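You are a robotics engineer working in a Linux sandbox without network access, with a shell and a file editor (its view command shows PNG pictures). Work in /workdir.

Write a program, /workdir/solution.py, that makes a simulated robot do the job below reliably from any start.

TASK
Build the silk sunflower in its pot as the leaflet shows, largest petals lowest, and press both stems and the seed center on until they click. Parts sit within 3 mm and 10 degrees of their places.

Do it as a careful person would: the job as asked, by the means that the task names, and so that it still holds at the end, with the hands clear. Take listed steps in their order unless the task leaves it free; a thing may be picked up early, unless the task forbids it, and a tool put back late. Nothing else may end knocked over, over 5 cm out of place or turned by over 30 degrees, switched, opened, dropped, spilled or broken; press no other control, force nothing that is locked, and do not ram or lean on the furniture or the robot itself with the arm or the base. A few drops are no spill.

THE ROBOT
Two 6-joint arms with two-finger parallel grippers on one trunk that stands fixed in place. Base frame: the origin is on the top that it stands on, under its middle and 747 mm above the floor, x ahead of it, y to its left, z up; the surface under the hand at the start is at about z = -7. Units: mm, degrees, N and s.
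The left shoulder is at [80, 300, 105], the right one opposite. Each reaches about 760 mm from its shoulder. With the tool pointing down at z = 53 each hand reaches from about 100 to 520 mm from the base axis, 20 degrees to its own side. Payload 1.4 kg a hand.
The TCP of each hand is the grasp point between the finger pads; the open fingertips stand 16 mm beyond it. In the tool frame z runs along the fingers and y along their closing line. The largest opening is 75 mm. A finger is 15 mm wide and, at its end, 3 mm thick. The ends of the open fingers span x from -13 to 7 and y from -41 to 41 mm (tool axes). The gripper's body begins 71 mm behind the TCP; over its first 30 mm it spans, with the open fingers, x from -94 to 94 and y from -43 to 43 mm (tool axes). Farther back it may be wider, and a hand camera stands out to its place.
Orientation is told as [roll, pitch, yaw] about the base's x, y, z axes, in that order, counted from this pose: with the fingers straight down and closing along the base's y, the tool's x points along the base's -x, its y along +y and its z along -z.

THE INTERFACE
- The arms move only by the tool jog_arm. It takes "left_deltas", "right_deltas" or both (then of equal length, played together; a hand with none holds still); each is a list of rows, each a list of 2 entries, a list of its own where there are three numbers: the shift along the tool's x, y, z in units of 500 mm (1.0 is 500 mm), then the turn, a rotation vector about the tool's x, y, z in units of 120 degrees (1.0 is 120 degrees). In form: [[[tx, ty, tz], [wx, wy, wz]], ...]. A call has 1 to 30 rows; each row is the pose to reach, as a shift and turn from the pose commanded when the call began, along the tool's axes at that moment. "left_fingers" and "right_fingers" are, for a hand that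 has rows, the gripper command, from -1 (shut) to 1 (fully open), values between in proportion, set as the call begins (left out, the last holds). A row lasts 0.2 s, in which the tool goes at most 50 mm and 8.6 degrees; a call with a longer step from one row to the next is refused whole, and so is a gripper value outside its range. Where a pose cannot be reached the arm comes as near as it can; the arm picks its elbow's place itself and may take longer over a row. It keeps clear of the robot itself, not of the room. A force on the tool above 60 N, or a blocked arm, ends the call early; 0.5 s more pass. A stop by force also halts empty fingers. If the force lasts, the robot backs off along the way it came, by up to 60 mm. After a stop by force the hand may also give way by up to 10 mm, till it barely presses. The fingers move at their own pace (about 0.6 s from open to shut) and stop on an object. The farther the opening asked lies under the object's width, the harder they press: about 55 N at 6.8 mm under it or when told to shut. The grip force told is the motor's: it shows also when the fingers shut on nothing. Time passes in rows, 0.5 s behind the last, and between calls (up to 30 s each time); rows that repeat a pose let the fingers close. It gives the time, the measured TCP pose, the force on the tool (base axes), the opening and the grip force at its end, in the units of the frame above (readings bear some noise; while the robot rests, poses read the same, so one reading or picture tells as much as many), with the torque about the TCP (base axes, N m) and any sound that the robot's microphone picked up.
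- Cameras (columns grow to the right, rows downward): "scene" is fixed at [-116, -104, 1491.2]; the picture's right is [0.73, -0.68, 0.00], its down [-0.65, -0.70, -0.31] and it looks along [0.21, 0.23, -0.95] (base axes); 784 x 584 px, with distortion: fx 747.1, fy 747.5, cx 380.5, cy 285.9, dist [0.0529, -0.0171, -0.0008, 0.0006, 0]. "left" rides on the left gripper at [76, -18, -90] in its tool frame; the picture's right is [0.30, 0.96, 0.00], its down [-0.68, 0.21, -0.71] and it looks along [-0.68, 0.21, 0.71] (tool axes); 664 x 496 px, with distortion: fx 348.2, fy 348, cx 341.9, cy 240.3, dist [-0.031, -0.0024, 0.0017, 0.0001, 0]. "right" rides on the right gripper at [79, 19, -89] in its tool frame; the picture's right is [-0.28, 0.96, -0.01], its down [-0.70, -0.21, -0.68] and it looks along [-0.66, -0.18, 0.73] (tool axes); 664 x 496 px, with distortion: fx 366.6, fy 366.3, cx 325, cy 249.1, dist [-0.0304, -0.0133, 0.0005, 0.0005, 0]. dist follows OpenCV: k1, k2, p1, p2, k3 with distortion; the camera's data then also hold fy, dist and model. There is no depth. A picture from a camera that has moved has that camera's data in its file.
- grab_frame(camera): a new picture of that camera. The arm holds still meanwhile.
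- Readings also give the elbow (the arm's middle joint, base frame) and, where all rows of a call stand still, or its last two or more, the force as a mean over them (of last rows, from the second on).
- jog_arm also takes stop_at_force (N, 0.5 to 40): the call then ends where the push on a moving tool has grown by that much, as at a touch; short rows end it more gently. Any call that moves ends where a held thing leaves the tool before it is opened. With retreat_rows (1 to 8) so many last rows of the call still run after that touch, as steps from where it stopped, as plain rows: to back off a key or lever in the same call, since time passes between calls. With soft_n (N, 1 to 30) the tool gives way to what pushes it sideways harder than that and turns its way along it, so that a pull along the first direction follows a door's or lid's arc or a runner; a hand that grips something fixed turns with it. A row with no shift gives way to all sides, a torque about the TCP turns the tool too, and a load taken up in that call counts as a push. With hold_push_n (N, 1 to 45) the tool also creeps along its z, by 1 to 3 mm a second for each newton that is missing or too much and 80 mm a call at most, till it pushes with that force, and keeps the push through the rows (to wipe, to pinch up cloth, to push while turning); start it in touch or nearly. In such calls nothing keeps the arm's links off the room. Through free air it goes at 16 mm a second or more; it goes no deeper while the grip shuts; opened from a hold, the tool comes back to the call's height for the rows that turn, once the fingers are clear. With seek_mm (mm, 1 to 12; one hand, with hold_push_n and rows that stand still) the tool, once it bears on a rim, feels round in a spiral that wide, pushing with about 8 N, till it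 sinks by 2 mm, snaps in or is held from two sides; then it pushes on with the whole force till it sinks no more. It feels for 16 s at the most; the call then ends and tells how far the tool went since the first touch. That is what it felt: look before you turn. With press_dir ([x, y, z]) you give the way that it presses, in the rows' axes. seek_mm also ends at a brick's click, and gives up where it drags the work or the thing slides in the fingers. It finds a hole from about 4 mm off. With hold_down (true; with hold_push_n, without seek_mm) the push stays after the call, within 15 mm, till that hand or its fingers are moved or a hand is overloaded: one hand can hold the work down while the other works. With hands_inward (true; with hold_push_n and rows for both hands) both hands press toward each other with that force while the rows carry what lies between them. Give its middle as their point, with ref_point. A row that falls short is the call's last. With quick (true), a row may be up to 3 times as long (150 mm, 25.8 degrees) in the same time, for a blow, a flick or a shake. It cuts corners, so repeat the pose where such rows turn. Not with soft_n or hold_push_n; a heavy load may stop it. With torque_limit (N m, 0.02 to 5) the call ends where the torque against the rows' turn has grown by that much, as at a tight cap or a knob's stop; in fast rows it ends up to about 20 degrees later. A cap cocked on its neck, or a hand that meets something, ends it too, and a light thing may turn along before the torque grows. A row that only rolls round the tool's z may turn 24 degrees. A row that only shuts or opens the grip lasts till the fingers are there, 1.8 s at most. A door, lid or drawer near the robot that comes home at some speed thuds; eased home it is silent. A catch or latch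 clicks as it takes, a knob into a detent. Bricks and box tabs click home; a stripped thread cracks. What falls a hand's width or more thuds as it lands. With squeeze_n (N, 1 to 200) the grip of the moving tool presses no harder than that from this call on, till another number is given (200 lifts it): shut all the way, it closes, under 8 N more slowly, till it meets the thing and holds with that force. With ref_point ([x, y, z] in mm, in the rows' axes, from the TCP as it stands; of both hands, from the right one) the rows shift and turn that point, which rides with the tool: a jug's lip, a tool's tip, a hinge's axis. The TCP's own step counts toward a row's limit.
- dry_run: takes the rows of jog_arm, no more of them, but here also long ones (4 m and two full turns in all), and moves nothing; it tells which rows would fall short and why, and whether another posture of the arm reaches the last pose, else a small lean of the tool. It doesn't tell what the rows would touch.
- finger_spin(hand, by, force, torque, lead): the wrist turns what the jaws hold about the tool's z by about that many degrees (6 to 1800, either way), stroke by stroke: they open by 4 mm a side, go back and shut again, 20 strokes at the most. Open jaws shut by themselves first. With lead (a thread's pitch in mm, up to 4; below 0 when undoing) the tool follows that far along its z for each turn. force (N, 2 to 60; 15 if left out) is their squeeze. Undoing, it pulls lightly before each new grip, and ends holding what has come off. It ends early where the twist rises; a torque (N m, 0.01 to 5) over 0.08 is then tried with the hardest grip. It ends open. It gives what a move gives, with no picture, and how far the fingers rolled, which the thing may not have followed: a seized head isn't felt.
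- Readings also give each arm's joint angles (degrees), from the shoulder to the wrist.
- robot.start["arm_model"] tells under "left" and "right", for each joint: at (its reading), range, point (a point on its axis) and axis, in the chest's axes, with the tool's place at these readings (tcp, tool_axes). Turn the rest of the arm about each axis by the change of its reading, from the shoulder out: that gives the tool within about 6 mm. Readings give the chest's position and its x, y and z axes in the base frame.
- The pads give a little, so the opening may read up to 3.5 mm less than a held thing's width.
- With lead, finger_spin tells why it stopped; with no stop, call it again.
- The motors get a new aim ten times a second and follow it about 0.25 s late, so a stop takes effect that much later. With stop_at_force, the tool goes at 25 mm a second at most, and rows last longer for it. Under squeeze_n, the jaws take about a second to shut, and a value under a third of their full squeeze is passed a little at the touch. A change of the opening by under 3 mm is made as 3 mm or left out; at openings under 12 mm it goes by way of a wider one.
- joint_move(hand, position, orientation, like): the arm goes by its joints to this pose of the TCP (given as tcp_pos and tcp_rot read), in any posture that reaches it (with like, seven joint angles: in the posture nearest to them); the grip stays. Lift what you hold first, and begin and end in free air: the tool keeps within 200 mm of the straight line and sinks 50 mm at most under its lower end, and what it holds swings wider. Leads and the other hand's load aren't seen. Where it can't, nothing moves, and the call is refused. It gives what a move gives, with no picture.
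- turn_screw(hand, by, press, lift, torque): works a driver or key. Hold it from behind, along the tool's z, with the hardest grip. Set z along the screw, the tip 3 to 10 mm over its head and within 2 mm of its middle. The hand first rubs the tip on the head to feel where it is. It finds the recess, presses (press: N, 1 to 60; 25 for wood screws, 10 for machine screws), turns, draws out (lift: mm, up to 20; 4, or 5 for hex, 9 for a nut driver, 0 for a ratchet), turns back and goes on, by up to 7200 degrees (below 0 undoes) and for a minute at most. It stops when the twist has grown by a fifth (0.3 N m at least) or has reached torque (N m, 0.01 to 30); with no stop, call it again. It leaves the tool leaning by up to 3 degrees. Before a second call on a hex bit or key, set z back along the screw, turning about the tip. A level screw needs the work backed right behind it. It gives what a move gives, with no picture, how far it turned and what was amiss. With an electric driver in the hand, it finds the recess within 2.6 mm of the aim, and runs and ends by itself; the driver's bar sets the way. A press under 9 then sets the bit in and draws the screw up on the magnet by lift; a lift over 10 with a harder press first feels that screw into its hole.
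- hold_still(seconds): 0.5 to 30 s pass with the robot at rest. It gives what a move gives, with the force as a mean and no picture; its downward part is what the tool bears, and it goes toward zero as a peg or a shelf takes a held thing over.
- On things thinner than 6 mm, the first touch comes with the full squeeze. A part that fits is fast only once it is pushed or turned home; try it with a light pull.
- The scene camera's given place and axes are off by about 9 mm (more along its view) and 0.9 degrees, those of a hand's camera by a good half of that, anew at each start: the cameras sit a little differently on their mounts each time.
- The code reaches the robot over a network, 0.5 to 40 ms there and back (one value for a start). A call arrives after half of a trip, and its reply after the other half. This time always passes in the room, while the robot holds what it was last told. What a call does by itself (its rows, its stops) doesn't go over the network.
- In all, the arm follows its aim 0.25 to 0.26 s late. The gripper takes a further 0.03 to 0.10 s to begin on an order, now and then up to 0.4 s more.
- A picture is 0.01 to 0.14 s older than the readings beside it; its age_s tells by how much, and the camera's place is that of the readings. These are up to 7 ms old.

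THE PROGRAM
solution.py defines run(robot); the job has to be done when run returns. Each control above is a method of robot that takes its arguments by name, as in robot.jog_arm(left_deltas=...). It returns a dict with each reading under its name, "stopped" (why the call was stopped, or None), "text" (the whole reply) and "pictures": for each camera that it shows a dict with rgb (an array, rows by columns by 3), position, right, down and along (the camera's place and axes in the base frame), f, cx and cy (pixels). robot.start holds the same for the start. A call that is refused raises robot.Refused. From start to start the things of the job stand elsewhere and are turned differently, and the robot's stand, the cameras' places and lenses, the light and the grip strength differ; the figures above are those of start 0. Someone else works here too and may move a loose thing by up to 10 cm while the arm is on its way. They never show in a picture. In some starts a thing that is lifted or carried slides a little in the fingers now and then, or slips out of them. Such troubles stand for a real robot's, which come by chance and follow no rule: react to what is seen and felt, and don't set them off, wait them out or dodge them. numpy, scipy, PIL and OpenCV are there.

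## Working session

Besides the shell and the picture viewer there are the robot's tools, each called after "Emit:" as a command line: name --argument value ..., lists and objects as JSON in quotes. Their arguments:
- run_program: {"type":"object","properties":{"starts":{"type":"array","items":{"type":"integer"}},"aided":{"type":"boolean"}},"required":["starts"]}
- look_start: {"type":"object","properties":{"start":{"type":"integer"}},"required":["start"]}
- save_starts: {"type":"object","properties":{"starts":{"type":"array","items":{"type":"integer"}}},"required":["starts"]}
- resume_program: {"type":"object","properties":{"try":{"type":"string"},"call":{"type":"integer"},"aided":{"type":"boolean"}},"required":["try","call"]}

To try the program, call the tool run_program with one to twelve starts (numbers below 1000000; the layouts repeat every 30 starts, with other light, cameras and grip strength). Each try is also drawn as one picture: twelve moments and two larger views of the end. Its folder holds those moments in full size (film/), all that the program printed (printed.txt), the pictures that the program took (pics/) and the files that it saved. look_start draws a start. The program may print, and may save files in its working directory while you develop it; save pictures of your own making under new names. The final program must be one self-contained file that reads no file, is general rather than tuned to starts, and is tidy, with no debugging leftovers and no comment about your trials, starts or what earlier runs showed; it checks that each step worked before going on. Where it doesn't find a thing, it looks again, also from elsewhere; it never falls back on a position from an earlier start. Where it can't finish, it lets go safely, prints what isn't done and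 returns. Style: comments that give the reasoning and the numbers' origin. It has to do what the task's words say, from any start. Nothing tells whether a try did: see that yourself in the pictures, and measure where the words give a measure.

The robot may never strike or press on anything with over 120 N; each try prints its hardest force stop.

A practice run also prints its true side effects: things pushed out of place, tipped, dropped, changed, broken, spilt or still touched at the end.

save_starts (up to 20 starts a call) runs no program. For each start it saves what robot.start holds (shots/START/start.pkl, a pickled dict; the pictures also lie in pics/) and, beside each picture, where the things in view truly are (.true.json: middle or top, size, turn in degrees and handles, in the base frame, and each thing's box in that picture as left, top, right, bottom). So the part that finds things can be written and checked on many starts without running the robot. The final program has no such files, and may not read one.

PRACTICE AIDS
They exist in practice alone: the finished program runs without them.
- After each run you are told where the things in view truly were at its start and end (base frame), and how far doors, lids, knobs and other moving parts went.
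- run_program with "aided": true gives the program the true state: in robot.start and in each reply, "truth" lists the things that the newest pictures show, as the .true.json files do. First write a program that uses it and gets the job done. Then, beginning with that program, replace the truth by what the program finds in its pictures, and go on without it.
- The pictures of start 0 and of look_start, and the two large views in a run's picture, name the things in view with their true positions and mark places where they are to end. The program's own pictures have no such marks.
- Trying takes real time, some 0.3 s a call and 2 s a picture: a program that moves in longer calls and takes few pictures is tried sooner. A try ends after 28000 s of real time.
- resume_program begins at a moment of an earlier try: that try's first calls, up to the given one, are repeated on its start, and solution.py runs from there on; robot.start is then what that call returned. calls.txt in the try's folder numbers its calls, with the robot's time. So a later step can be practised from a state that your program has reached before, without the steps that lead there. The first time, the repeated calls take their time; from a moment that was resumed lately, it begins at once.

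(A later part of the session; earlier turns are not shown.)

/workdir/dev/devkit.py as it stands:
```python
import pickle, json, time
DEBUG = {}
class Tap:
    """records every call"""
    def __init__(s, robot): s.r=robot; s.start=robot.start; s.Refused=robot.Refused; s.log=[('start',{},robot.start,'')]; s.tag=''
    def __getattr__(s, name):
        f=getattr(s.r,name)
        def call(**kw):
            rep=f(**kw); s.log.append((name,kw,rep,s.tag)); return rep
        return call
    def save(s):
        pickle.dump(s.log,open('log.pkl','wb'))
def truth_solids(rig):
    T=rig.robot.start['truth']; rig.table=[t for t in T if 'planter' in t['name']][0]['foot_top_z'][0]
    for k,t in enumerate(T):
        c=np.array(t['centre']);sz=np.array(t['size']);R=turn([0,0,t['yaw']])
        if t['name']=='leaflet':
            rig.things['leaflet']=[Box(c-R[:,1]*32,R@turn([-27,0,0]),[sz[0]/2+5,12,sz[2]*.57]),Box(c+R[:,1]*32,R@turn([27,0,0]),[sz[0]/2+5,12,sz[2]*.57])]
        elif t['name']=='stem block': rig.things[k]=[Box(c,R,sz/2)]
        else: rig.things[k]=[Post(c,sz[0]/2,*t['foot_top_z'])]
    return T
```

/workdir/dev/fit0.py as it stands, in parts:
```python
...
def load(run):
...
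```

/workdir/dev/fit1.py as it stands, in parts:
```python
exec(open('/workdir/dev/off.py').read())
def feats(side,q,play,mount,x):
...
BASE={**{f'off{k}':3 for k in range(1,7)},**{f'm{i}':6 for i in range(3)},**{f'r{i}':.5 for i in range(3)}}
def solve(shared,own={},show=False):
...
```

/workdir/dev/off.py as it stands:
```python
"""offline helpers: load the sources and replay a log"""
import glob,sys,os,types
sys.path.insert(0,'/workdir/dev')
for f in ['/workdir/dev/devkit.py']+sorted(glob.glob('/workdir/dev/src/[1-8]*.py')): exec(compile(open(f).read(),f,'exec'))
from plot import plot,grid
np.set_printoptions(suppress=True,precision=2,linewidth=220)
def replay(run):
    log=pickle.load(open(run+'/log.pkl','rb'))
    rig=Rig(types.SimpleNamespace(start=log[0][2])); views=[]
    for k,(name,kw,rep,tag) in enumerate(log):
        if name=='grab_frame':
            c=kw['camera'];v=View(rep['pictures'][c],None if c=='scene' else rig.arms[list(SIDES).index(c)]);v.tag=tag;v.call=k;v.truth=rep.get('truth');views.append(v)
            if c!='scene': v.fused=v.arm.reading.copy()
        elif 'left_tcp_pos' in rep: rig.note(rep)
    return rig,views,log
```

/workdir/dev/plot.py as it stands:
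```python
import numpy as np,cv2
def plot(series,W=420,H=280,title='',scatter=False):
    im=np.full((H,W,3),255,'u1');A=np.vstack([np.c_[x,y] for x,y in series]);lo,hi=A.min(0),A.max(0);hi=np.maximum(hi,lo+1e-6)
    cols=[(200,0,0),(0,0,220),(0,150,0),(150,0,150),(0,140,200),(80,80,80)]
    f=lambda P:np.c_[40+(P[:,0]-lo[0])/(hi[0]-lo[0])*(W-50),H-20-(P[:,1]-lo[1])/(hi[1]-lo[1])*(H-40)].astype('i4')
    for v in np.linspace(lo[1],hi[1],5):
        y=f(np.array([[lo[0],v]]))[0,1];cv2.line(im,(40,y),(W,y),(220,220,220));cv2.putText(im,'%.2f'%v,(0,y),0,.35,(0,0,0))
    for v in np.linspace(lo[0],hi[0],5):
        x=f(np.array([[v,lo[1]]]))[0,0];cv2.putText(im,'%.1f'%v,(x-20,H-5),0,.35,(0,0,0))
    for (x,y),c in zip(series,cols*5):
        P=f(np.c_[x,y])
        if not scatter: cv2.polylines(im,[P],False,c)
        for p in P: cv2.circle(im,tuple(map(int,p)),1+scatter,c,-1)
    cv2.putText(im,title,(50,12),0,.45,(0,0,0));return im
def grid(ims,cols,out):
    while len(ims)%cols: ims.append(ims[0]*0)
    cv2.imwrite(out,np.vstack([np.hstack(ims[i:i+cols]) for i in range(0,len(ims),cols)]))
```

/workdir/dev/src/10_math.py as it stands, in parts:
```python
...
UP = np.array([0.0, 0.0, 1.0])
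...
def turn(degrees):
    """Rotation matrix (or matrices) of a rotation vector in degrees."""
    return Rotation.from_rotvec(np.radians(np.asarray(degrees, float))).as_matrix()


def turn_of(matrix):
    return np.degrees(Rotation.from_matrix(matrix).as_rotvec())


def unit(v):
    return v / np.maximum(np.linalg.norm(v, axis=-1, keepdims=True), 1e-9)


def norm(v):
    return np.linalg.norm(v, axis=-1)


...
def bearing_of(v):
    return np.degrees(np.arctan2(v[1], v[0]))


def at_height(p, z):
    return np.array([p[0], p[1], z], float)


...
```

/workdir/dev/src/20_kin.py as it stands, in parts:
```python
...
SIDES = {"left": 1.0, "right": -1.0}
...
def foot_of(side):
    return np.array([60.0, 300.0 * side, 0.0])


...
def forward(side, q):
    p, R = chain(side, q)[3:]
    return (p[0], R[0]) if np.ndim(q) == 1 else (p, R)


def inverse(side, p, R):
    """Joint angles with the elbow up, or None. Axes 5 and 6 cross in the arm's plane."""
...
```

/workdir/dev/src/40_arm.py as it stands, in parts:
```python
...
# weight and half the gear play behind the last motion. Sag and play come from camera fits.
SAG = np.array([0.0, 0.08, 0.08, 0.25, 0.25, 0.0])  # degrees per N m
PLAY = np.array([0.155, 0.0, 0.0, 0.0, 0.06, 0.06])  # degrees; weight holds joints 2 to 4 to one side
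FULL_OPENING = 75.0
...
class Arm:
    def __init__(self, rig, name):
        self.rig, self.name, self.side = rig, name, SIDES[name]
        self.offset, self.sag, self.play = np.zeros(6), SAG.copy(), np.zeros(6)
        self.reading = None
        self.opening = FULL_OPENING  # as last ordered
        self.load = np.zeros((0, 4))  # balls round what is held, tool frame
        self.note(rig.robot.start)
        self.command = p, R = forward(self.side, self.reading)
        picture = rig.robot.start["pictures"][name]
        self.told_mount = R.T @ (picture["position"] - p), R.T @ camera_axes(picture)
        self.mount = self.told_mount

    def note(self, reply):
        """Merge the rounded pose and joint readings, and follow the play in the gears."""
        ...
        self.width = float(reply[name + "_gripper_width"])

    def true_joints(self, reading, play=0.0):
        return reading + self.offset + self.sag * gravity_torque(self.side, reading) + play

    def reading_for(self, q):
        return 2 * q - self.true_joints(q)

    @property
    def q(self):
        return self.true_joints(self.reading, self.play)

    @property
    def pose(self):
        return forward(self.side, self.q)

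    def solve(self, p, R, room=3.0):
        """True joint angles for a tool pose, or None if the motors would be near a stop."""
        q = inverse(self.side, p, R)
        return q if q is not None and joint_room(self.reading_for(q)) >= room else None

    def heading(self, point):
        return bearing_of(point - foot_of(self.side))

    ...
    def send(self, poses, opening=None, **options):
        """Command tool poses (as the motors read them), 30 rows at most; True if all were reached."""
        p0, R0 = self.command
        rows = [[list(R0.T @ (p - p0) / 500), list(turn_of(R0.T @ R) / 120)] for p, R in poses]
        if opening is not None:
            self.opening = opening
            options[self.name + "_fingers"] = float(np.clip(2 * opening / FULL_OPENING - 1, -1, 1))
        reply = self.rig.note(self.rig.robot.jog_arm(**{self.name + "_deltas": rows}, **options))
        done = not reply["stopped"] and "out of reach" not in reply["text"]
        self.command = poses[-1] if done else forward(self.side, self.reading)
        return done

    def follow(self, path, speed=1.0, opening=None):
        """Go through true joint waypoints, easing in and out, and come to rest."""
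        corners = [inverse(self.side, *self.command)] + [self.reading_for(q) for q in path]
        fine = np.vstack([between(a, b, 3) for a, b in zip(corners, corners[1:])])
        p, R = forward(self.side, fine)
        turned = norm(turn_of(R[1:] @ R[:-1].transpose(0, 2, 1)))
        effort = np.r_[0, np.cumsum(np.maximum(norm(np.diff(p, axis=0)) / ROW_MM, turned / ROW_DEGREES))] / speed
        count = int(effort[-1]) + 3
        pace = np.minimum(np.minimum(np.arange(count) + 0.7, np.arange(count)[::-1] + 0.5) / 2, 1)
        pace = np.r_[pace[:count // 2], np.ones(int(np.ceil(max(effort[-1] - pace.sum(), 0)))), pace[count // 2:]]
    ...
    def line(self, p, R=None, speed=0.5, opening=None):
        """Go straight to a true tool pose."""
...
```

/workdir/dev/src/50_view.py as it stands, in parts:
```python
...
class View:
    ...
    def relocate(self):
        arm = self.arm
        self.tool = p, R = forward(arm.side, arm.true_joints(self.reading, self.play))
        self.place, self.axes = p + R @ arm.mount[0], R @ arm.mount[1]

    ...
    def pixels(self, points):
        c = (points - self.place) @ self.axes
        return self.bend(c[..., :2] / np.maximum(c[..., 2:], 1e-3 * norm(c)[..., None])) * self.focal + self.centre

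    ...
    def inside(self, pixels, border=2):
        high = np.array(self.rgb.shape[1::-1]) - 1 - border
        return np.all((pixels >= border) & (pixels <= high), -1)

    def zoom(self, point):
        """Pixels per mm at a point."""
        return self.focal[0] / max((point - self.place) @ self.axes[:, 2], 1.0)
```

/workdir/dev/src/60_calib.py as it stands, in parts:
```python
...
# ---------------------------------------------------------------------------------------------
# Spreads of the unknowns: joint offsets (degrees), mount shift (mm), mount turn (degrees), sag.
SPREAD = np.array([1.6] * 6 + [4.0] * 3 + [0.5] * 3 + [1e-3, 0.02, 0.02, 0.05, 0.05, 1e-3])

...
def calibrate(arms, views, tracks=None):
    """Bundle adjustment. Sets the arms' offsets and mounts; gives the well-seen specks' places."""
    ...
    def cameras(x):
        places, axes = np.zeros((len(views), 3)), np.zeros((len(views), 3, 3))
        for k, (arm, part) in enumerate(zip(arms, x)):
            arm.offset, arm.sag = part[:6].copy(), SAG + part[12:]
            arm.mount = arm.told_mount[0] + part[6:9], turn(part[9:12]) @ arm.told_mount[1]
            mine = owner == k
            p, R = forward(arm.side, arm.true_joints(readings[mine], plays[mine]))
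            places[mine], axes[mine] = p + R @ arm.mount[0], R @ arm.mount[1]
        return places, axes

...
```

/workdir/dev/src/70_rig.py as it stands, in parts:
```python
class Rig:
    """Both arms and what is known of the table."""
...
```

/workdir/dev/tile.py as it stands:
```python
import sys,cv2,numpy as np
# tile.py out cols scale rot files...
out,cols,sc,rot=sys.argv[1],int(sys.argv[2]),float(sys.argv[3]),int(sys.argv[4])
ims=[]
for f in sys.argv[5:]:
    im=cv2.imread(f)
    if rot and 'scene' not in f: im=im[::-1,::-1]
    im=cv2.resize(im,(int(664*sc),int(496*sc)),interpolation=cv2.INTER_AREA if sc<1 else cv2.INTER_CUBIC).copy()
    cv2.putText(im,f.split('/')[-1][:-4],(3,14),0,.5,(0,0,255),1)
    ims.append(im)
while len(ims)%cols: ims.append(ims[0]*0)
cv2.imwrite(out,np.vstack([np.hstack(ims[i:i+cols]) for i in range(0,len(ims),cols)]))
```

View /workdir/viz/a.png

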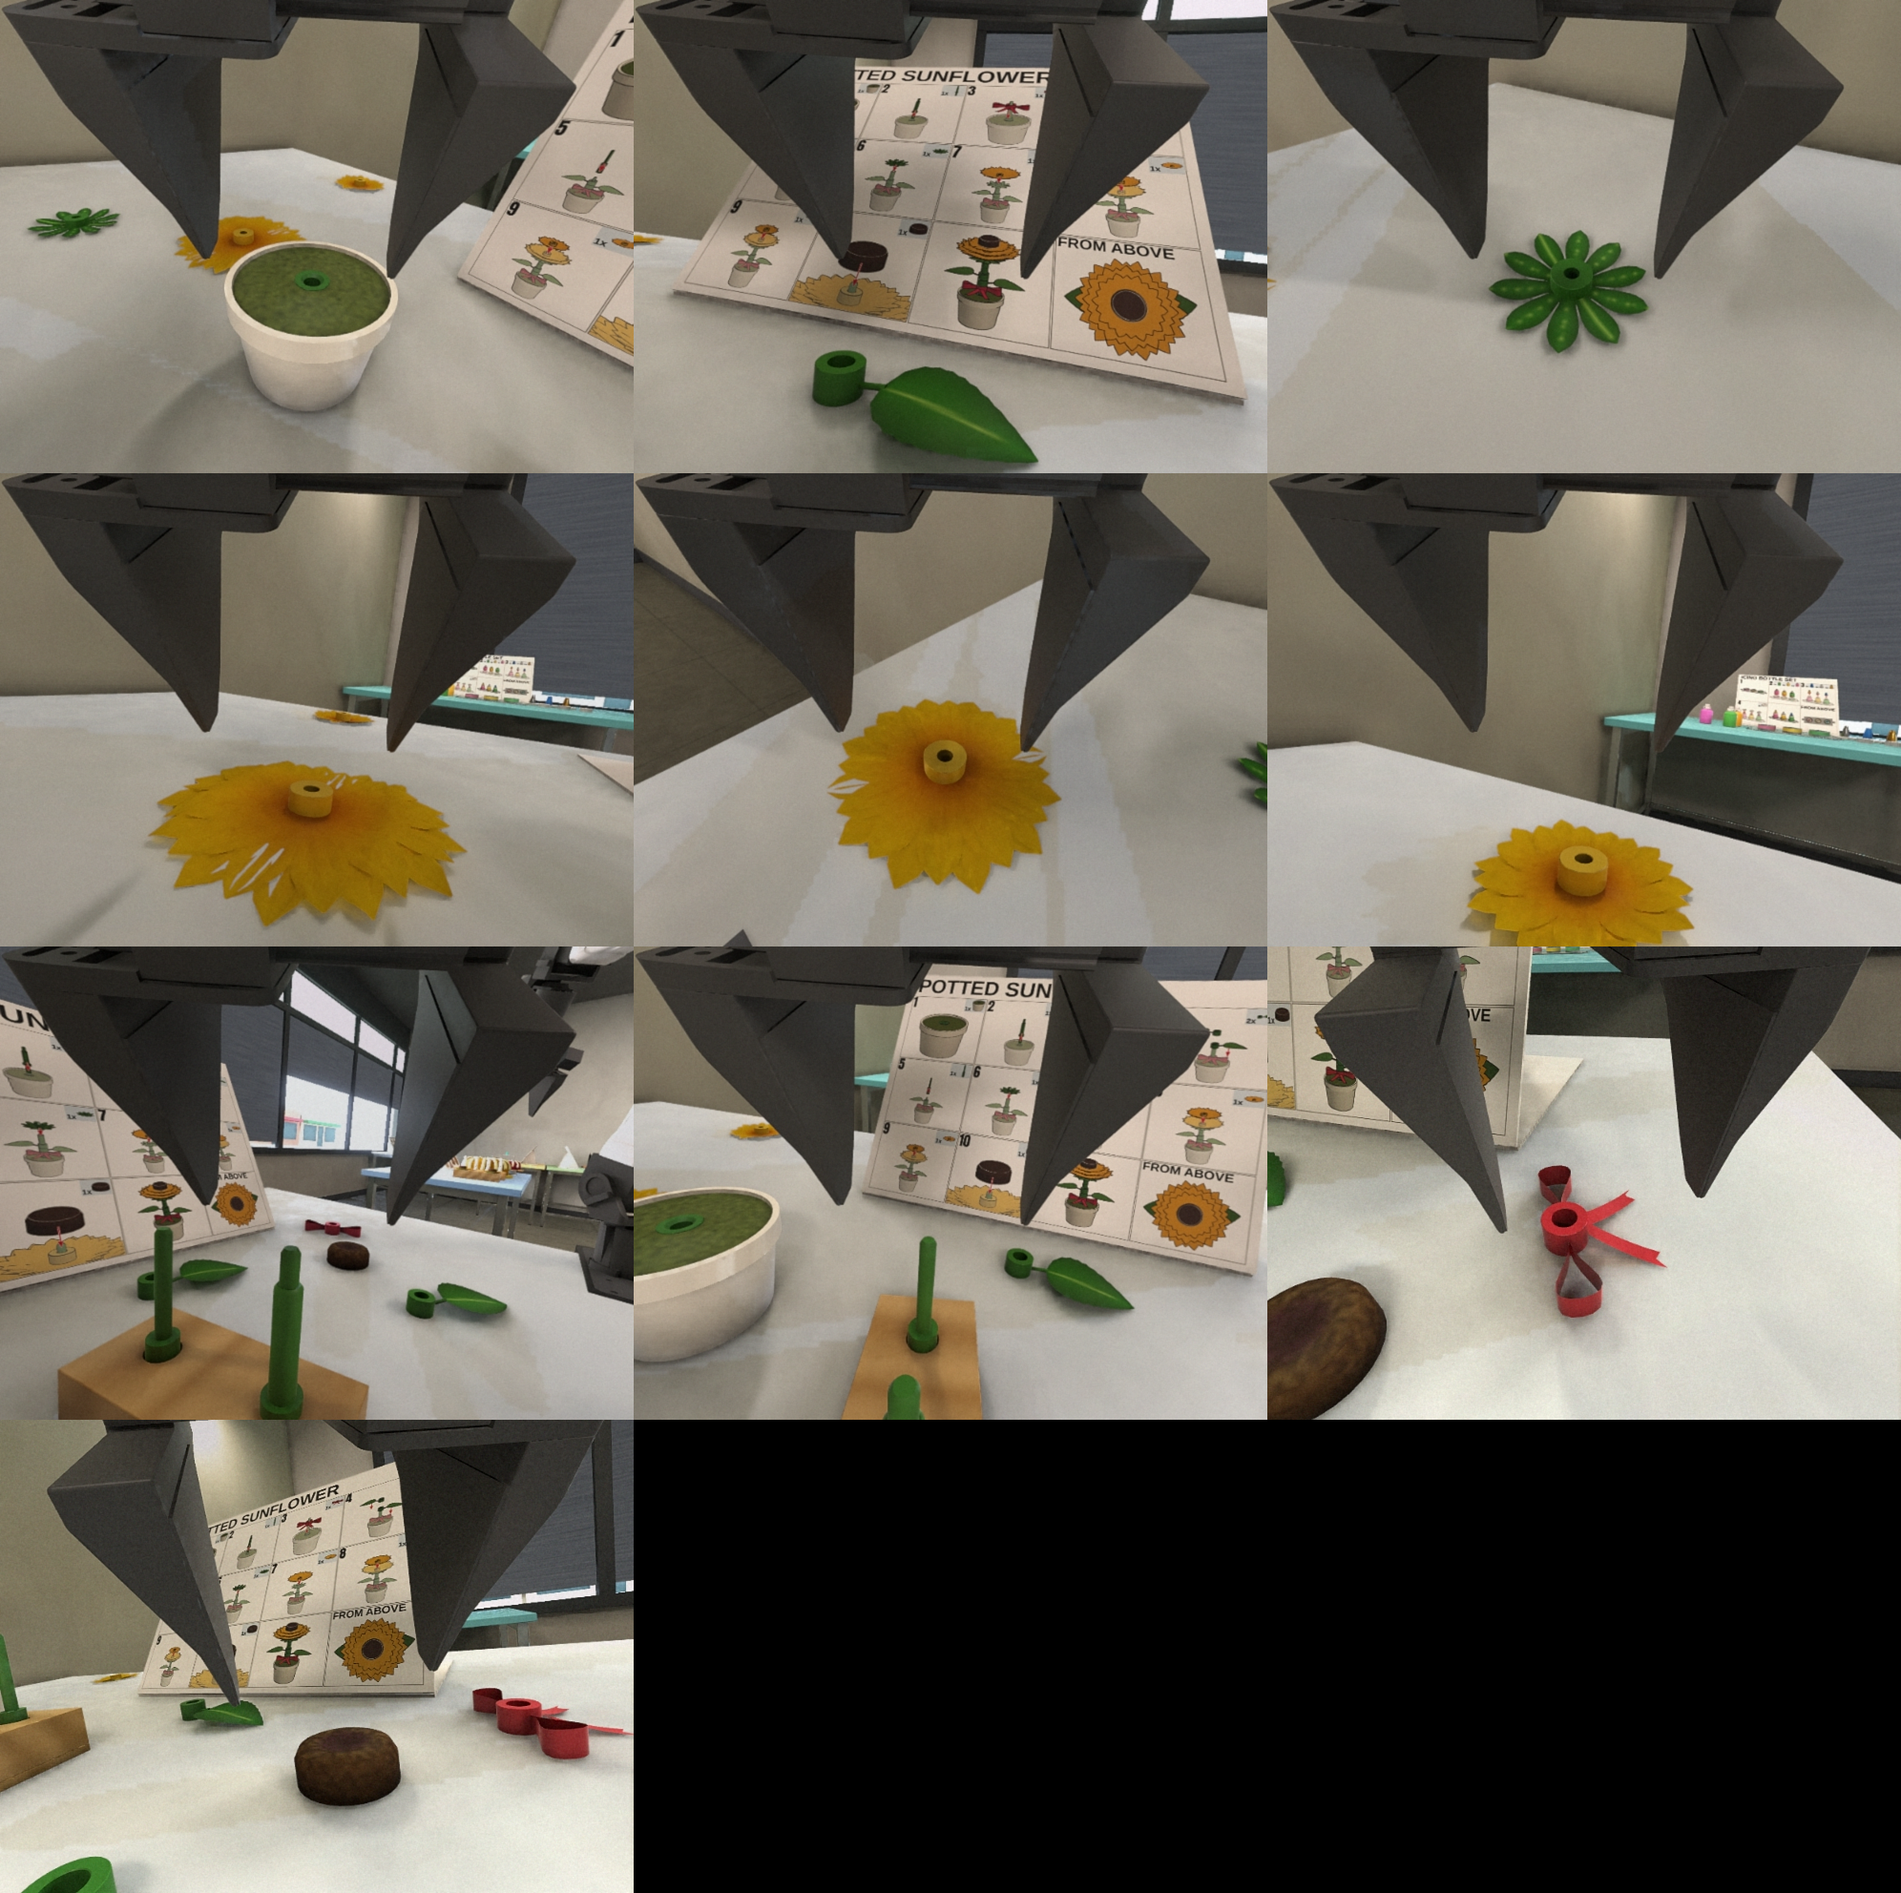

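```bash
cd /workdir && cat > dev/fit2.py <<'E'
src=open('/workdir/dev/fit1.py').read().split("if __name__")[0];exec(src)
sh=['sag2','sag3','sag4','sag5','sag6','play1','play5','play6'];own={'tilt1x':.25,'tilt1y':.25}
def resid(shared,own):
    own={**BASE,**own};ns=len(shared);H=np.eye(ns)*1e-2;g=np.zeros(ns);parts=[]
    for e in D:
        A0=np.array([e['F'][n,k]*s for k in (0,1) for n,s in own.items()]).T;B0=np.array([e['F'][n,0]+e['F'][n,1] for n in shared]).T
        A=e['L']@A0;B=e['L']@B0;y=e['L']@e['y']
        P=np.eye(len(y))-A@np.linalg.solve(A.T@A+np.eye(A.shape[1]),A.T);H+=B.T@P@B;g+=B.T@P@y;parts.append((A,B,y,P,A0,B0))
    s=np.linalg.solve(H,g)
    for e,(A,B,y,P,A0,B0) in zip(D,parts):
        r=y-B@s;x=np.linalg.solve(A.T@A+np.eye(A.shape[1]),A.T@r);e['x']=x.reshape(2,-1)*list(own.values())
        r0=e['y']-B0@s-A0@x;W=e['L'].T@e['L'];e['chi']=(r0*(W@r0)).reshape(-1,6).sum(1);e['r0']=r0.reshape(-1,6)
        # best per-view joint deviations given the rest
        d=e['d'];N=len(d['C']);J=np.zeros((6*N,6*N))
        for j in range(6):
            f=(e['F'][f'off{j+1}',0]+e['F'][f'off{j+1}',1]).reshape(N,6)
            for i in range(N): J[6*i:6*i+6,6*i+j]=f[i]
        e['dq']=np.linalg.solve(J.T@W@J+np.eye(6*N)/.1**2,J.T@W@r0).reshape(N,6)
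    return s
s=resid(sh,own);print(dict(zip(sh,s.round(3))))
for e in D:
    print(e['run'],e['chi'].sum().round(),np.sort(e['chi'])[::-1][:6].round(),np.median(e['chi']).round(1),e['x'][:,12:].ravel(),'dq rms',e['dq'][e['d']['good']>40].std(0).round(3))
ims=[]
for j in range(6):
    for key in 'qG':
        ims.append(plot([((e['d']['q'] if key=='q' else e['G'])[e['d']['good']>40,j],np.clip(e['dq'][e['d']['good']>40,j],-.3,.3)) for e in D],title=f'{key}{j+1}',scatter=True))
grid(ims,4,'viz/a.png')
E
python3 dev/fit2.py
```

```text
{'sag2': np.float64(0.046), 'sag3': np.float64(0.057), 'sag4': np.float64(0.29), 'sag5': np.float64(0.869), 'sag6': np.float64(1.406), 'play1': np.float64(0.112), 'play5': np.float64(0.057), 'play6': np.float64(0.027)}
runs/010_start0/ba.pkl 834.0 [81. 74. 64. 52. 52. 50.] 5.4 [ 0.25 -0.2   0.1   0.21] dq rms [0.08 0.05 0.05 0.04 0.05 0.05]
runs/010_start1/ba.pkl 2944.0 [1583.  406.  307.   76.   57.   51.] 7.5 [ 0.29  0.27  0.05 -0.48] dq rms [0.08 0.08 0.18 0.19 0.09 0.08]
runs/011_start12/ba.pkl 921.0 [178.  58.  58.  57.  48.  38.] 5.6 [-0.11  0.17 -0.06 -0.25] dq rms [0.08 0.04 0.05 0.04 0.04 0.04]
runs/011_start14/ba.pkl 493.0 [44. 36. 36. 35. 34. 28.] 4.5 [ 0.05 -0.13 -0.35  0.16] dq rms [0.05 0.05 0.06 0.04 0.04 0.04]
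runs/011_start25/ba.pkl 693.0 [197.  55.  52.  51.  50.  45.] 3.3 [ 0.04  0.08 -0.22 -0.18] dq rms [0.08 0.05 0.06 0.06 0.04 0.04]
runs/011_start27/ba.pkl 5560.0 [1971. 1901.  308.  255.  204.  136.] 13.3 [0.1  0.12 0.06 0.35] dq rms [0.08 0.09 0.11 0.1  0.05 0.07]
runs/011_start5/ba.pkl 626.0 [66. 65. 60. 57. 57. 53.] 2.7 [-0.32  0.35 -0.21 -0.49] dq rms [0.07 0.04 0.05 0.05 0.04 0.04]
runs/011_start9/ba.pkl 3346.0 [1319.  329.  329.  173.  140.  125.] 10.8 [-0.15 -0.14  0.07  0.48] dq rms [0.08 0.11 0.09 0.05 0.09 0.07]
```

View /workdir/viz/a.png

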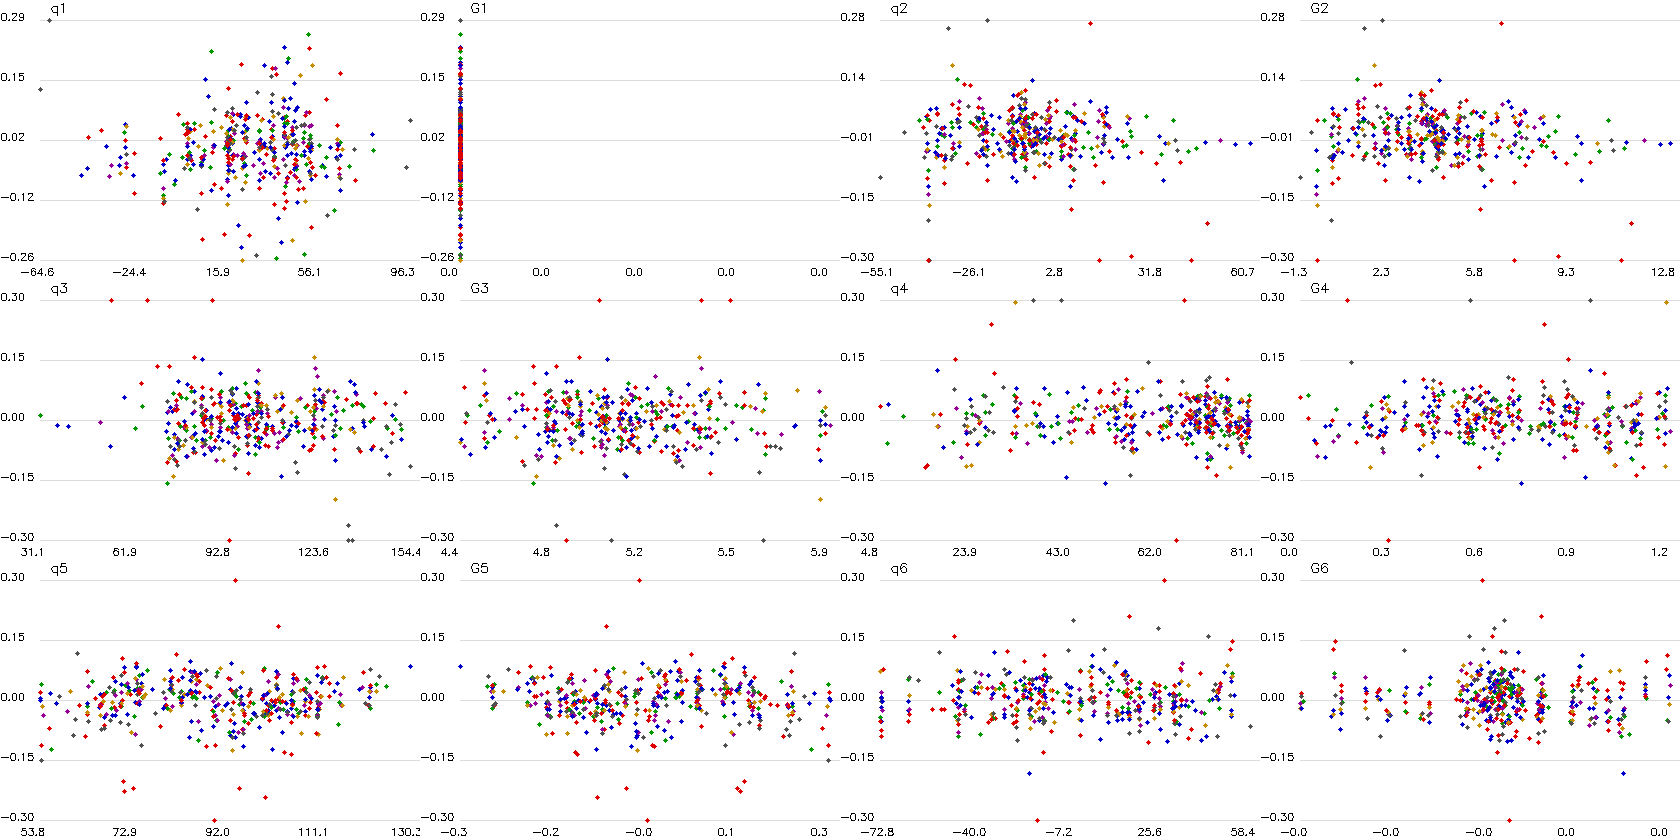

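```bash
cd /workdir && cat > dev/fit3.py <<'E'
src=open('/workdir/dev/fit2.py').read().split("s=resid(sh,own)")[0];exec(src)
s=resid(sh,own);S=dict(zip(sh,s))
rows=[]
for e in D:
    log=pickle.load(open(e['run'].replace('ba.pkl','log.pkl'),'rb'))
    rig=Rig(types.SimpleNamespace(start=log[0][2]));i=0;last={}
    for name,kw,rep,tag in log[1:]:
        if name=='jog_arm':
            a=[a for a in rig.arms if a.name+'_deltas' in kw][0];p0,R0=a.command;r0=a.reading.copy()
            qs=[inverse(a.side,p0+R0@np.array(t)*500,R0@turn(np.array(w)*120)) for t,w in kw[a.name+'_deltas']]
            t,w=kw[a.name+'_deltas'][-1];rig.note(rep);p,R=p0+R0@np.array(t)*500,R0@turn(np.array(w)*120)
            qs=np.array([q for q in qs if q is not None])
            last[a.name]=(qs[-1]-a.reading,a.reading-r0,qs[-1]-qs[max(-5,-len(qs))])
            p1,R1=forward(a.side,a.reading);a.command=p+.1*(p1-p),turn(.1*turn_of(R1@R.T))@R
        elif name=='grab_frame' and kw['camera']!='scene':
            if e['d']['good'][i]>60 and e['chi'][i]<250:
                dev=e['dq'][i]+e['d']['play'][i]/np.maximum(PLAY,1e-9)*[S['play1'],0,0,0,S['play5'],S['play6']]
                rows.append(np.r_[dev,np.ravel(last[kw['camera']])])
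            i+=1
    del log
R=np.array(rows);np.save('viz/rows.npy',R);ims=[]
for j in (0,4,5,1):
    for k,n in enumerate(['lag','move','last3']): ims.append(plot([(np.clip(R[:,6+6*k+j],*[(-2,2),(-20,20),(-5,5)][k]),R[:,j].clip(-.35,.35))],title=f'{n}{j+1}',scatter=True,W=500))
grid(ims,3,'viz/a.png')
E
python3 dev/fit3.py
```

```text
(no output)
```

View /workdir/viz/a.png

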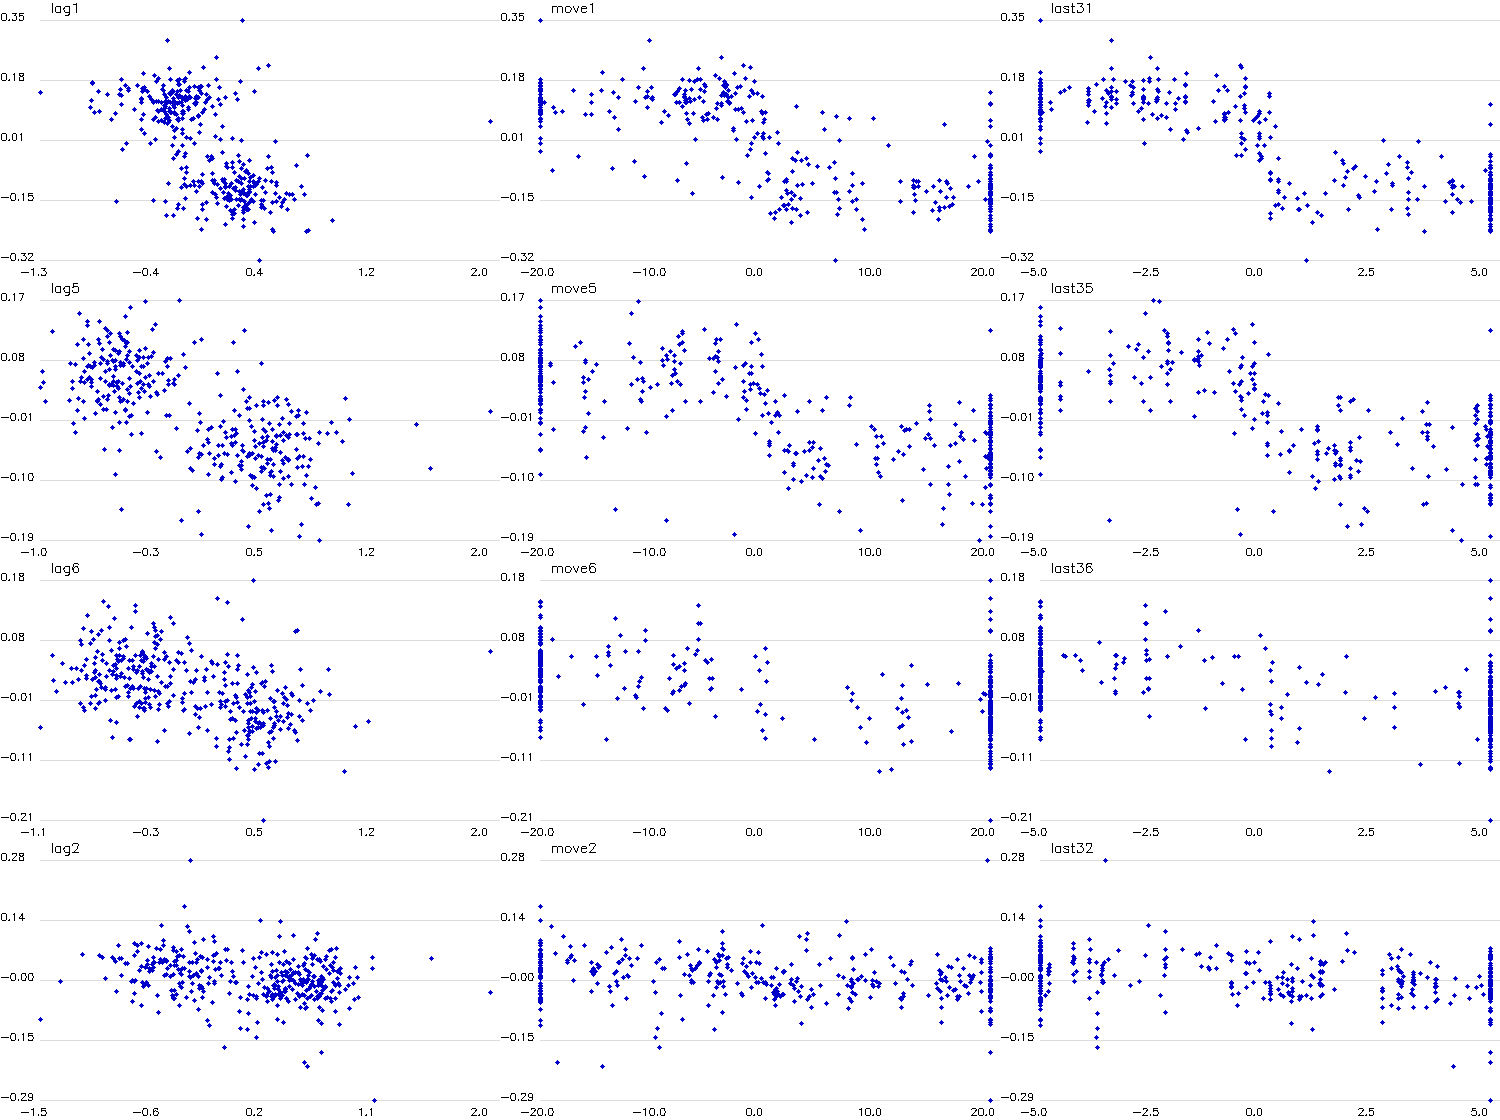

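```bash
cd /workdir && python3 - <<'E'
import re
p='dev/src/40_arm.py';s=open(p).read()
s=s.replace('''SAG = np.array([0.0, 0.08, 0.08, 0.25, 0.25, 0.0])  # degrees per N m
PLAY = np.array([0.155, 0.0, 0.0, 0.0, 0.06, 0.06])''','''SAG = np.array([0.0, 0.046, 0.055, 0.29, 0.87, 1.0])  # degrees per N m
PLAY = np.array([0.135, 0.015, 0.0, 0.0, 0.06, 0.035])''')
s=s.replace('''        self.offset, self.sag, self.play = np.zeros(6), SAG.copy(), np.zeros(6)
''','''        self.offset, self.sag, self.play = np.zeros(6), SAG.copy(), np.zeros(6)
        self.tilt = np.eye(3)  # of the arm's foot
''')
s=s.replace('''    @property
    def pose(self):
        return forward(self.side, self.q)
''','''    def pose_at(self, q):
        p, R = forward(self.side, q)
        return (p - self.foot) @ self.tilt.T + self.foot, self.tilt @ R

    @property
    def pose(self):
        return self.pose_at(self.q)
''')
s=s.replace('''        self.rig, self.name, self.side = rig, name, SIDES[name]
''','''        self.rig, self.name, self.side = rig, name, SIDES[name]
        self.foot = foot_of(self.side)
''')
s=s.replace('''        q = inverse(self.side, p, R)
        return q if''','''        q = inverse(self.side, (p - self.foot) @ self.tilt + self.foot, self.tilt.T @ R)
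        return q if''')
s=s.replace("bearing_of(point - foot_of(self.side))","bearing_of(point - self.foot)")
s=s.replace('''        self.command = poses[-1] if done else forward(self.side, self.reading)
        return done
''','''        self.command = poses[-1] if done else forward(self.side, self.reading)
        if done:
            self.take_up_play(poses)
        return done

    def take_up_play(self, poses):
        """A joint that turned back within a call has its play on the side of its last long stretch."""
        rows = [q for q in (inverse(self.side, *pose) for pose in poses) if q is not None]
        for q in rows:
            far = np.abs(rows[-1] - q) > 1.5
            self.play = np.where(far, PLAY * np.sign(q - rows[-1]), self.play)
''')
open(p,'w').write(s)
p='dev/src/50_view.py';s=open(p).read()
s=s.replace("self.tool = p, R = forward(arm.side, arm.true_joints(self.reading, self.play))","self.tool = p, R = arm.pose_at(arm.true_joints(self.reading, self.play))")
open(p,'w').write(s)
p='dev/src/60_calib.py';s=open(p).read()
s=s.replace('''# Spreads of the unknowns: joint offsets (degrees), mount shift (mm), mount turn (degrees), sag.
SPREAD = np.array([1.6] * 6 + [4.0] * 3 + [0.5] * 3 + [1e-3, 0.02, 0.02, 0.05, 0.05, 1e-3])''','''# Spreads of the unknowns: joint offsets, mount shift (mm), mount turn, foot tilt (degrees), sag.
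SPREAD = np.array([0.7, 0.5, 0.5, 2.2, 1.2, 2.7] + [5.0] * 3 + [0.4] * 3 + [0.25] * 2 + [0.008, 0.02, 0.04])''')
s=s.replace('''            arm.offset, arm.sag = part[:6].copy(), SAG + part[12:]
''','''            arm.offset, arm.tilt = part[:6].copy(), turn([*part[12:14], 0])
            arm.sag = SAG + [0, *part[14:], 0, 0]
''')
s=s.replace("p, R = forward(arm.side, arm.true_joints(readings[mine], plays[mine]))","p, R = arm.pose_at(arm.true_joints(readings[mine], plays[mine]))")
open(p,'w').write(s)
p='dev/off.py';s=open(p).read()
s=s.replace('''        elif 'left_tcp_pos' in rep: rig.note(rep)
''','''        elif 'left_tcp_pos' in rep:
            rig.note(rep)
            for a in rig.arms:
                if a.name+'_deltas' in kw:
                    p0,R0=a.command;poses=[(p0+R0@np.array(t)*500,R0@turn(np.array(w)*120)) for t,w in kw[a.name+'_deltas']]
                    a.take_up_play(poses);p,R=poses[-1];p1,R1=forward(a.side,a.reading);a.command=p+.1*(p1-p),turn(.1*turn_of(R1@R.T))@R
''')
s+='''
def cached(run):
    """replayed and calibrated old-format run"""
    f=run+'/cal.pkl';rig,V,log=replay(run)
    if os.path.exists(f): st=pickle.load(open(f,'rb'))
    else:
        pts=calibrate(rig.arms,[v for v in V if v.tag=='cal']);print(run,np.median(DEBUG['err']).round(3),DEBUG['x'][:,12:].ravel())
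        st=[(a.offset,a.tilt,a.sag,a.mount) for a in rig.arms],pts;pickle.dump(st,open(f,'wb'))
    for a,x in zip(rig.arms,st[0]): a.offset,a.tilt,a.sag,a.mount=x
    for v in V:
        if v.arm: v.relocate()
    rig.specks=st[1]
    return rig,V,log[0][2]['truth']
RUNS=[os.path.dirname(f) for f in sorted(glob.glob('/workdir/runs/01[01]*/ba.pkl'))]
'''
open(p,'w').write(s)
E
cat > dev/t.py <<'E'
exec(open('/workdir/dev/off.py').read())
for r in RUNS: cached(r)
E
python3 dev/t.py
cat > dev/t.py <<'E'
exec(open('/workdir/dev/off.py').read())
def ortho(v,c,w,h,k=8):
    d=unit(at_height(c-v.place,0));s=np.cross(d,UP)
    x,z=np.meshgrid(np.arange(-w*k/2,w*k/2)/k,-np.arange(-h*k/2,h*k/2)/k)
    px=v.pixels(c+x[...,None]*s+z[...,None]*UP).astype('f4');im=cv2.remap(v.rgb,px[...,0],px[...,1],cv2.INTER_CUBIC)
    im=(255*(im/255.)**.75).astype('u1')[...,::-1].copy()
    for zz in range(0,h,10): cv2.line(im,(0,zz*k),(10,zz*k),(0,0,255))
    return im
ims=[]
for r in RUNS[:6]:
    rig,V,T=cached(r)
    for t in T:
        if 'stem' in t['name'] and 'block' not in t['name']:
            c=at_height(t['centre'],t['foot_top_z'][1]-30)
            vs=[v for v in V if v.tag==t['name']]
            if vs:
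                v=max(vs,key=lambda v:v.zoom(c)*norm((c-v.place)[:2])/norm(c-v.place)*v.inside(v.pixels(c-20*UP)));ims.append(ortho(v,c,30,80))
grid(ims,6,'viz/a.png')
E
python3 dev/t.py
```

```text
/workdir/runs/010_start0 0.352 [ 0.56 -0.19  0.   -0.03 -0.05  0.39  0.19  0.03  0.04  0.06]
/workdir/runs/010_start1 0.351 [ 0.41  0.47 -0.   -0.03 -0.04  0.18 -0.47 -0.02  0.   -0.06]
/workdir/runs/011_start12 0.312 [-0.03  0.23 -0.01  0.   -0.03 -0.04 -0.23  0.    0.04  0.05]
/workdir/runs/011_start14 0.339 [ 0.11 -0.14 -0.02  0.01 -0.03 -0.21  0.14 -0.01  0.03  0.02]
/workdir/runs/011_start25 0.361 [ 0.2   0.1  -0.01  0.04 -0.01  0.12 -0.11  0.    0.06  0.01]
/workdir/runs/011_start27 0.322 [ 0.04 -0.01 -0.   -0.01 -0.03  0.13  0.01  0.    0.09 -0.04]
/workdir/runs/011_start5 0.314 [-0.1   0.45  0.    0.04 -0.06  0.09 -0.45 -0.01  0.03 -0.  ]
/workdir/runs/011_start9 0.385 [ 0.08 -0.19  0.    0.04 -0.21  0.02  0.19  0.    0.03 -0.06]
```

View /workdir/viz/a.png

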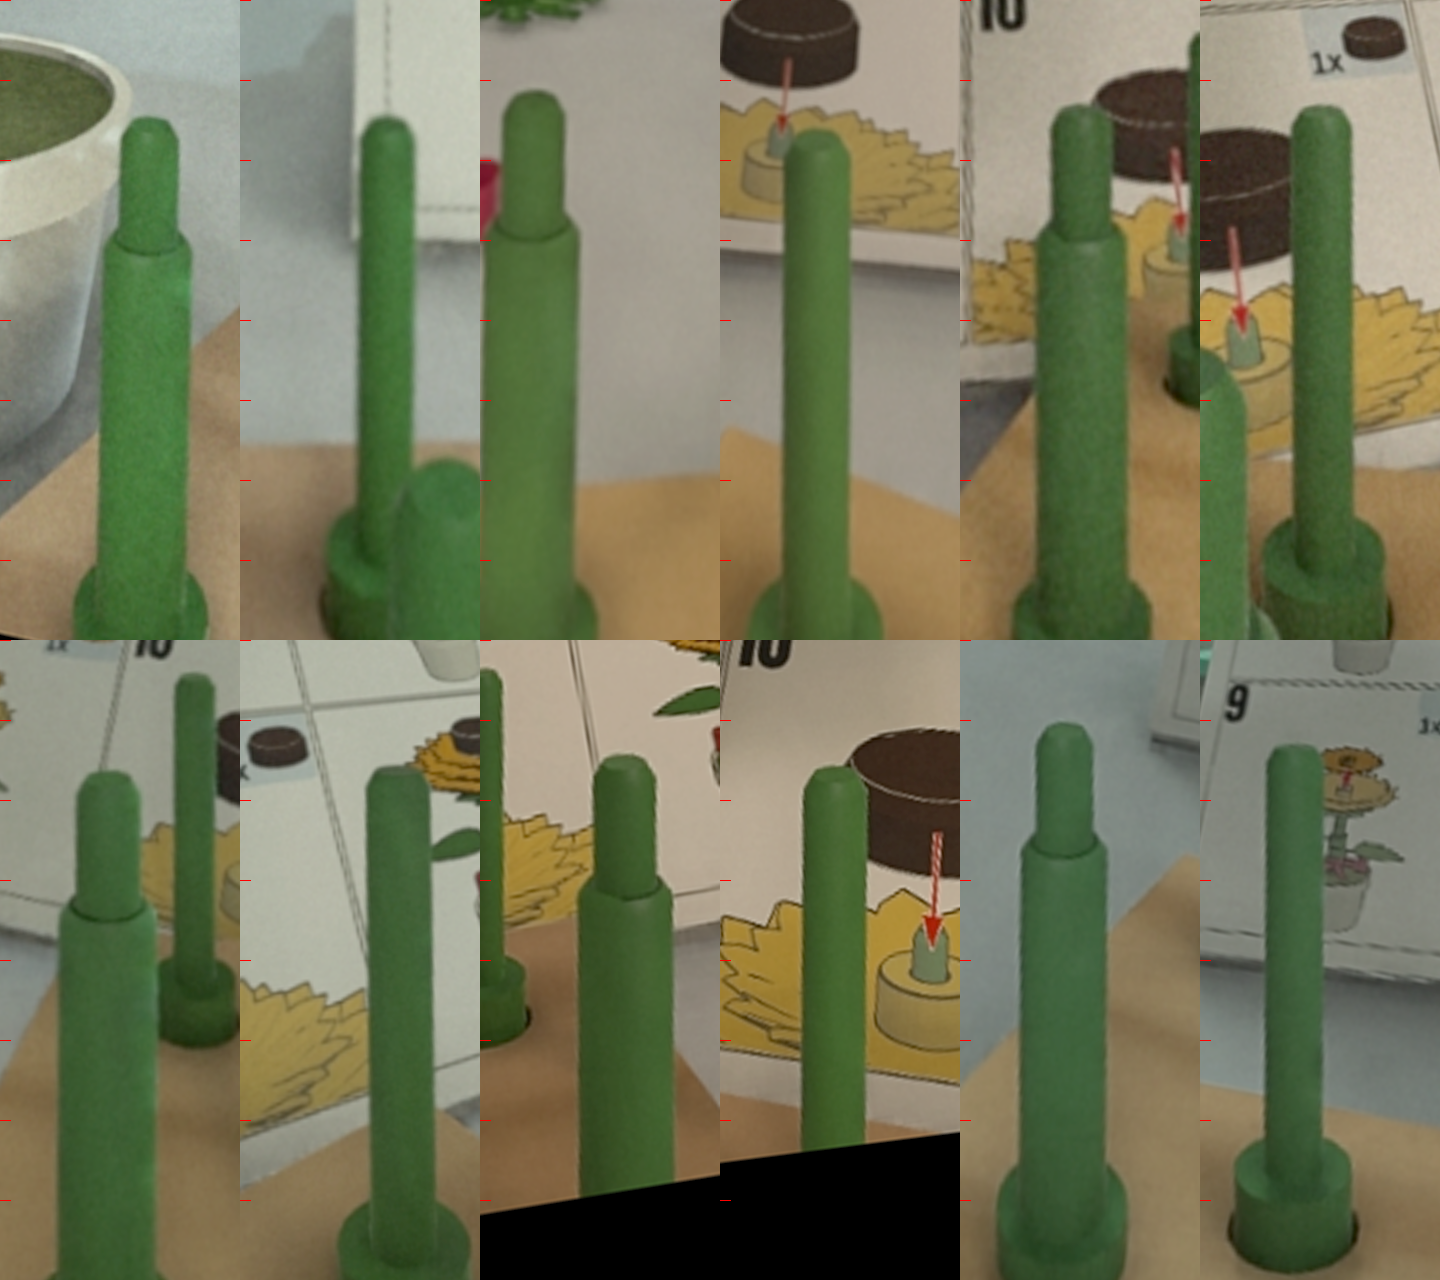

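```bash
cd /workdir && ls runs/009_start0 runs/009_start0/pics | grep -v json | tr '\n' ' '; cat runs/009_start0/calls.txt | cut -c1-110 | head -70; cat runs/009_start0/solution.py | tail -40
```

```text
runs/009_start0: calls.txt film film.png log.pkl pics printed.txt solution.py  runs/009_start0/pics: 000_left.png 000_right.png 000_scene.png 006_right.png 008_right.png 009_left.png 012_right.png 014_right.png 018_left.png 020_left.png 022_left.png 025_left.png 027_left.png 029_left.png 031_right.png 034_right.png 036_right.png 038_right.png 041_right.png 043_right.png 1 1.9 s jog_arm
2 4.2 s jog_arm
3 6.0 s jog_arm
4 7.5 s jog_arm
5 7.5 s grab_frame
6 9.6 s jog_arm
7 9.6 s grab_frame
8 9.6 s grab_frame
9 13.1 s jog_arm
10 13.1 s grab_frame
11 15.2 s jog_arm
12 15.2 s grab_frame
13 18.5 s jog_arm
14 20.1 s jog_arm
15 20.1 s grab_frame
16 21.8 s jog_arm
17 21.8 s grab_frame
18 23.5 s jog_arm
19 23.5 s grab_frame
20 25.2 s jog_arm
21 25.2 s grab_frame
22 26.9 s jog_arm
23 26.9 s grab_frame
24 28.6 s jog_arm
25 28.6 s grab_frame
26 30.2 s jog_arm
27 30.2 s grab_frame
28 31.9 s jog_arm
29 31.9 s grab_frame
30 33.6 s jog_arm
31 33.6 s grab_frame
32 35.3 s jog_arm
33 35.3 s grab_frame
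34 37.0 s jog_arm
35 37.0 s grab_frame
36 38.8 s jog_arm
37 38.8 s grab_frame
def ik(h,p,R):
    s=-SIDE[h]
    W=np.asarray(p,float)-R@np.array([44,0,166.3])-np.array([60,300*SIDE[h],105])
    a=np.degrees(np.arctan2(W[1],W[0]))
    M=rv([0,0,-a])@R@R0.T
    pit,x,z=Rot.from_matrix(M).as_euler('YXZ',degrees=True)
    w=np.array([np.hypot(W[0],W[1])-20,0,W[2]])+rv([0,pit,0])@np.array([0,0,74.])
    d=np.hypot(w[0],w[2]); L1,L2=264.,np.hypot(245,60)
    c=(L1**2+d*d-L2**2)/(2*L1*d)
    if abs(c)>1: return None
    q2=np.degrees(np.arctan2(w[0],w[2])-np.arccos(c))
    e=w-L1*np.array([np.sin(np.radians(q2)),0,np.cos(np.radians(q2))])
    fore=np.degrees(np.arctan2(60,245)-np.arctan2(e[2],e[0]))
    return np.array([s*a,q2,fore-q2+90,pit-fore+90,90-s*x,-s*z])
def margin(h,p,R):
    q=ik(h,p,R)
    return -99 if q is None else min((q-LIM[:,0]).min(),(LIM[:,1]-q).min())
def head(h,p): return np.degrees(np.arctan2(p[1]-300*SIDE[h],p[0]-60))
def fkq(h,q):
    s=-SIDE[h]
    axs=np.array([[0,0,s],[0,1,0],[0,1,0],[0,1,0],[-s,0,0],[0,0,-s]],float)
    offs=np.array([[60,300*SIDE[h],64],[20,0,41],[0,0,264],[245,0,60],[0,0,-74],[0,0,0]],float)
    R=np.eye(3);p=np.zeros(3)
    for a,o,v in zip(axs,offs,np.array(q)-[0,0,90,90,90,0]): p=p+R@o;R=R@rv(a*v)
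    R=R@R0
    return p+R@np.array([44,0,166.3]),R
def run(robot):
    b=Bot(robot)
    b.go('right',[250,-300,200],toolR(20,30))
    b.go('right',[260,-130,240],toolR(70,45))
    b.go('left',[330,200,170],toolR(-15,5))
    b.go('left',[330,90,165],toolR(-5,5)); b.pic('right')
    b.go('left',[330,90,165],toolR(-5,5),left_fingers=-1,hold=5); b.pic('right');b.pic('left')
    b.go('left',[300,70,165],toolR(-100,5)); b.pic('right')
    b.go('left',[300,70,165],toolR(-100,5),left_fingers=1,hold=5); b.pic('right')
    b.go('left',[330,200,170],toolR(-15,5))
    for h in SIDE:
        for f in (1,.5,0,-.4,-.7,-1):
            b.go(h,*b.cmd[h],**{h+'_fingers':f},hold=4); b.pic(h,'fing'); print(b.log[-2][h+'_gripper_width'])
    b.save()
```

```bash
cd /workdir && python3 dev/tile.py viz/a.png 3 1 1 runs/009_start0/pics/{006_right,008_right,012_right,018_left,025_left,029_left}.png; cat runs/009_start0/printed.txt | head -20
```

```text
75.0
56.0
37.9
23.0
11.1
0.0
75.0
56.0
37.9
23.0
11.1
0.0
```

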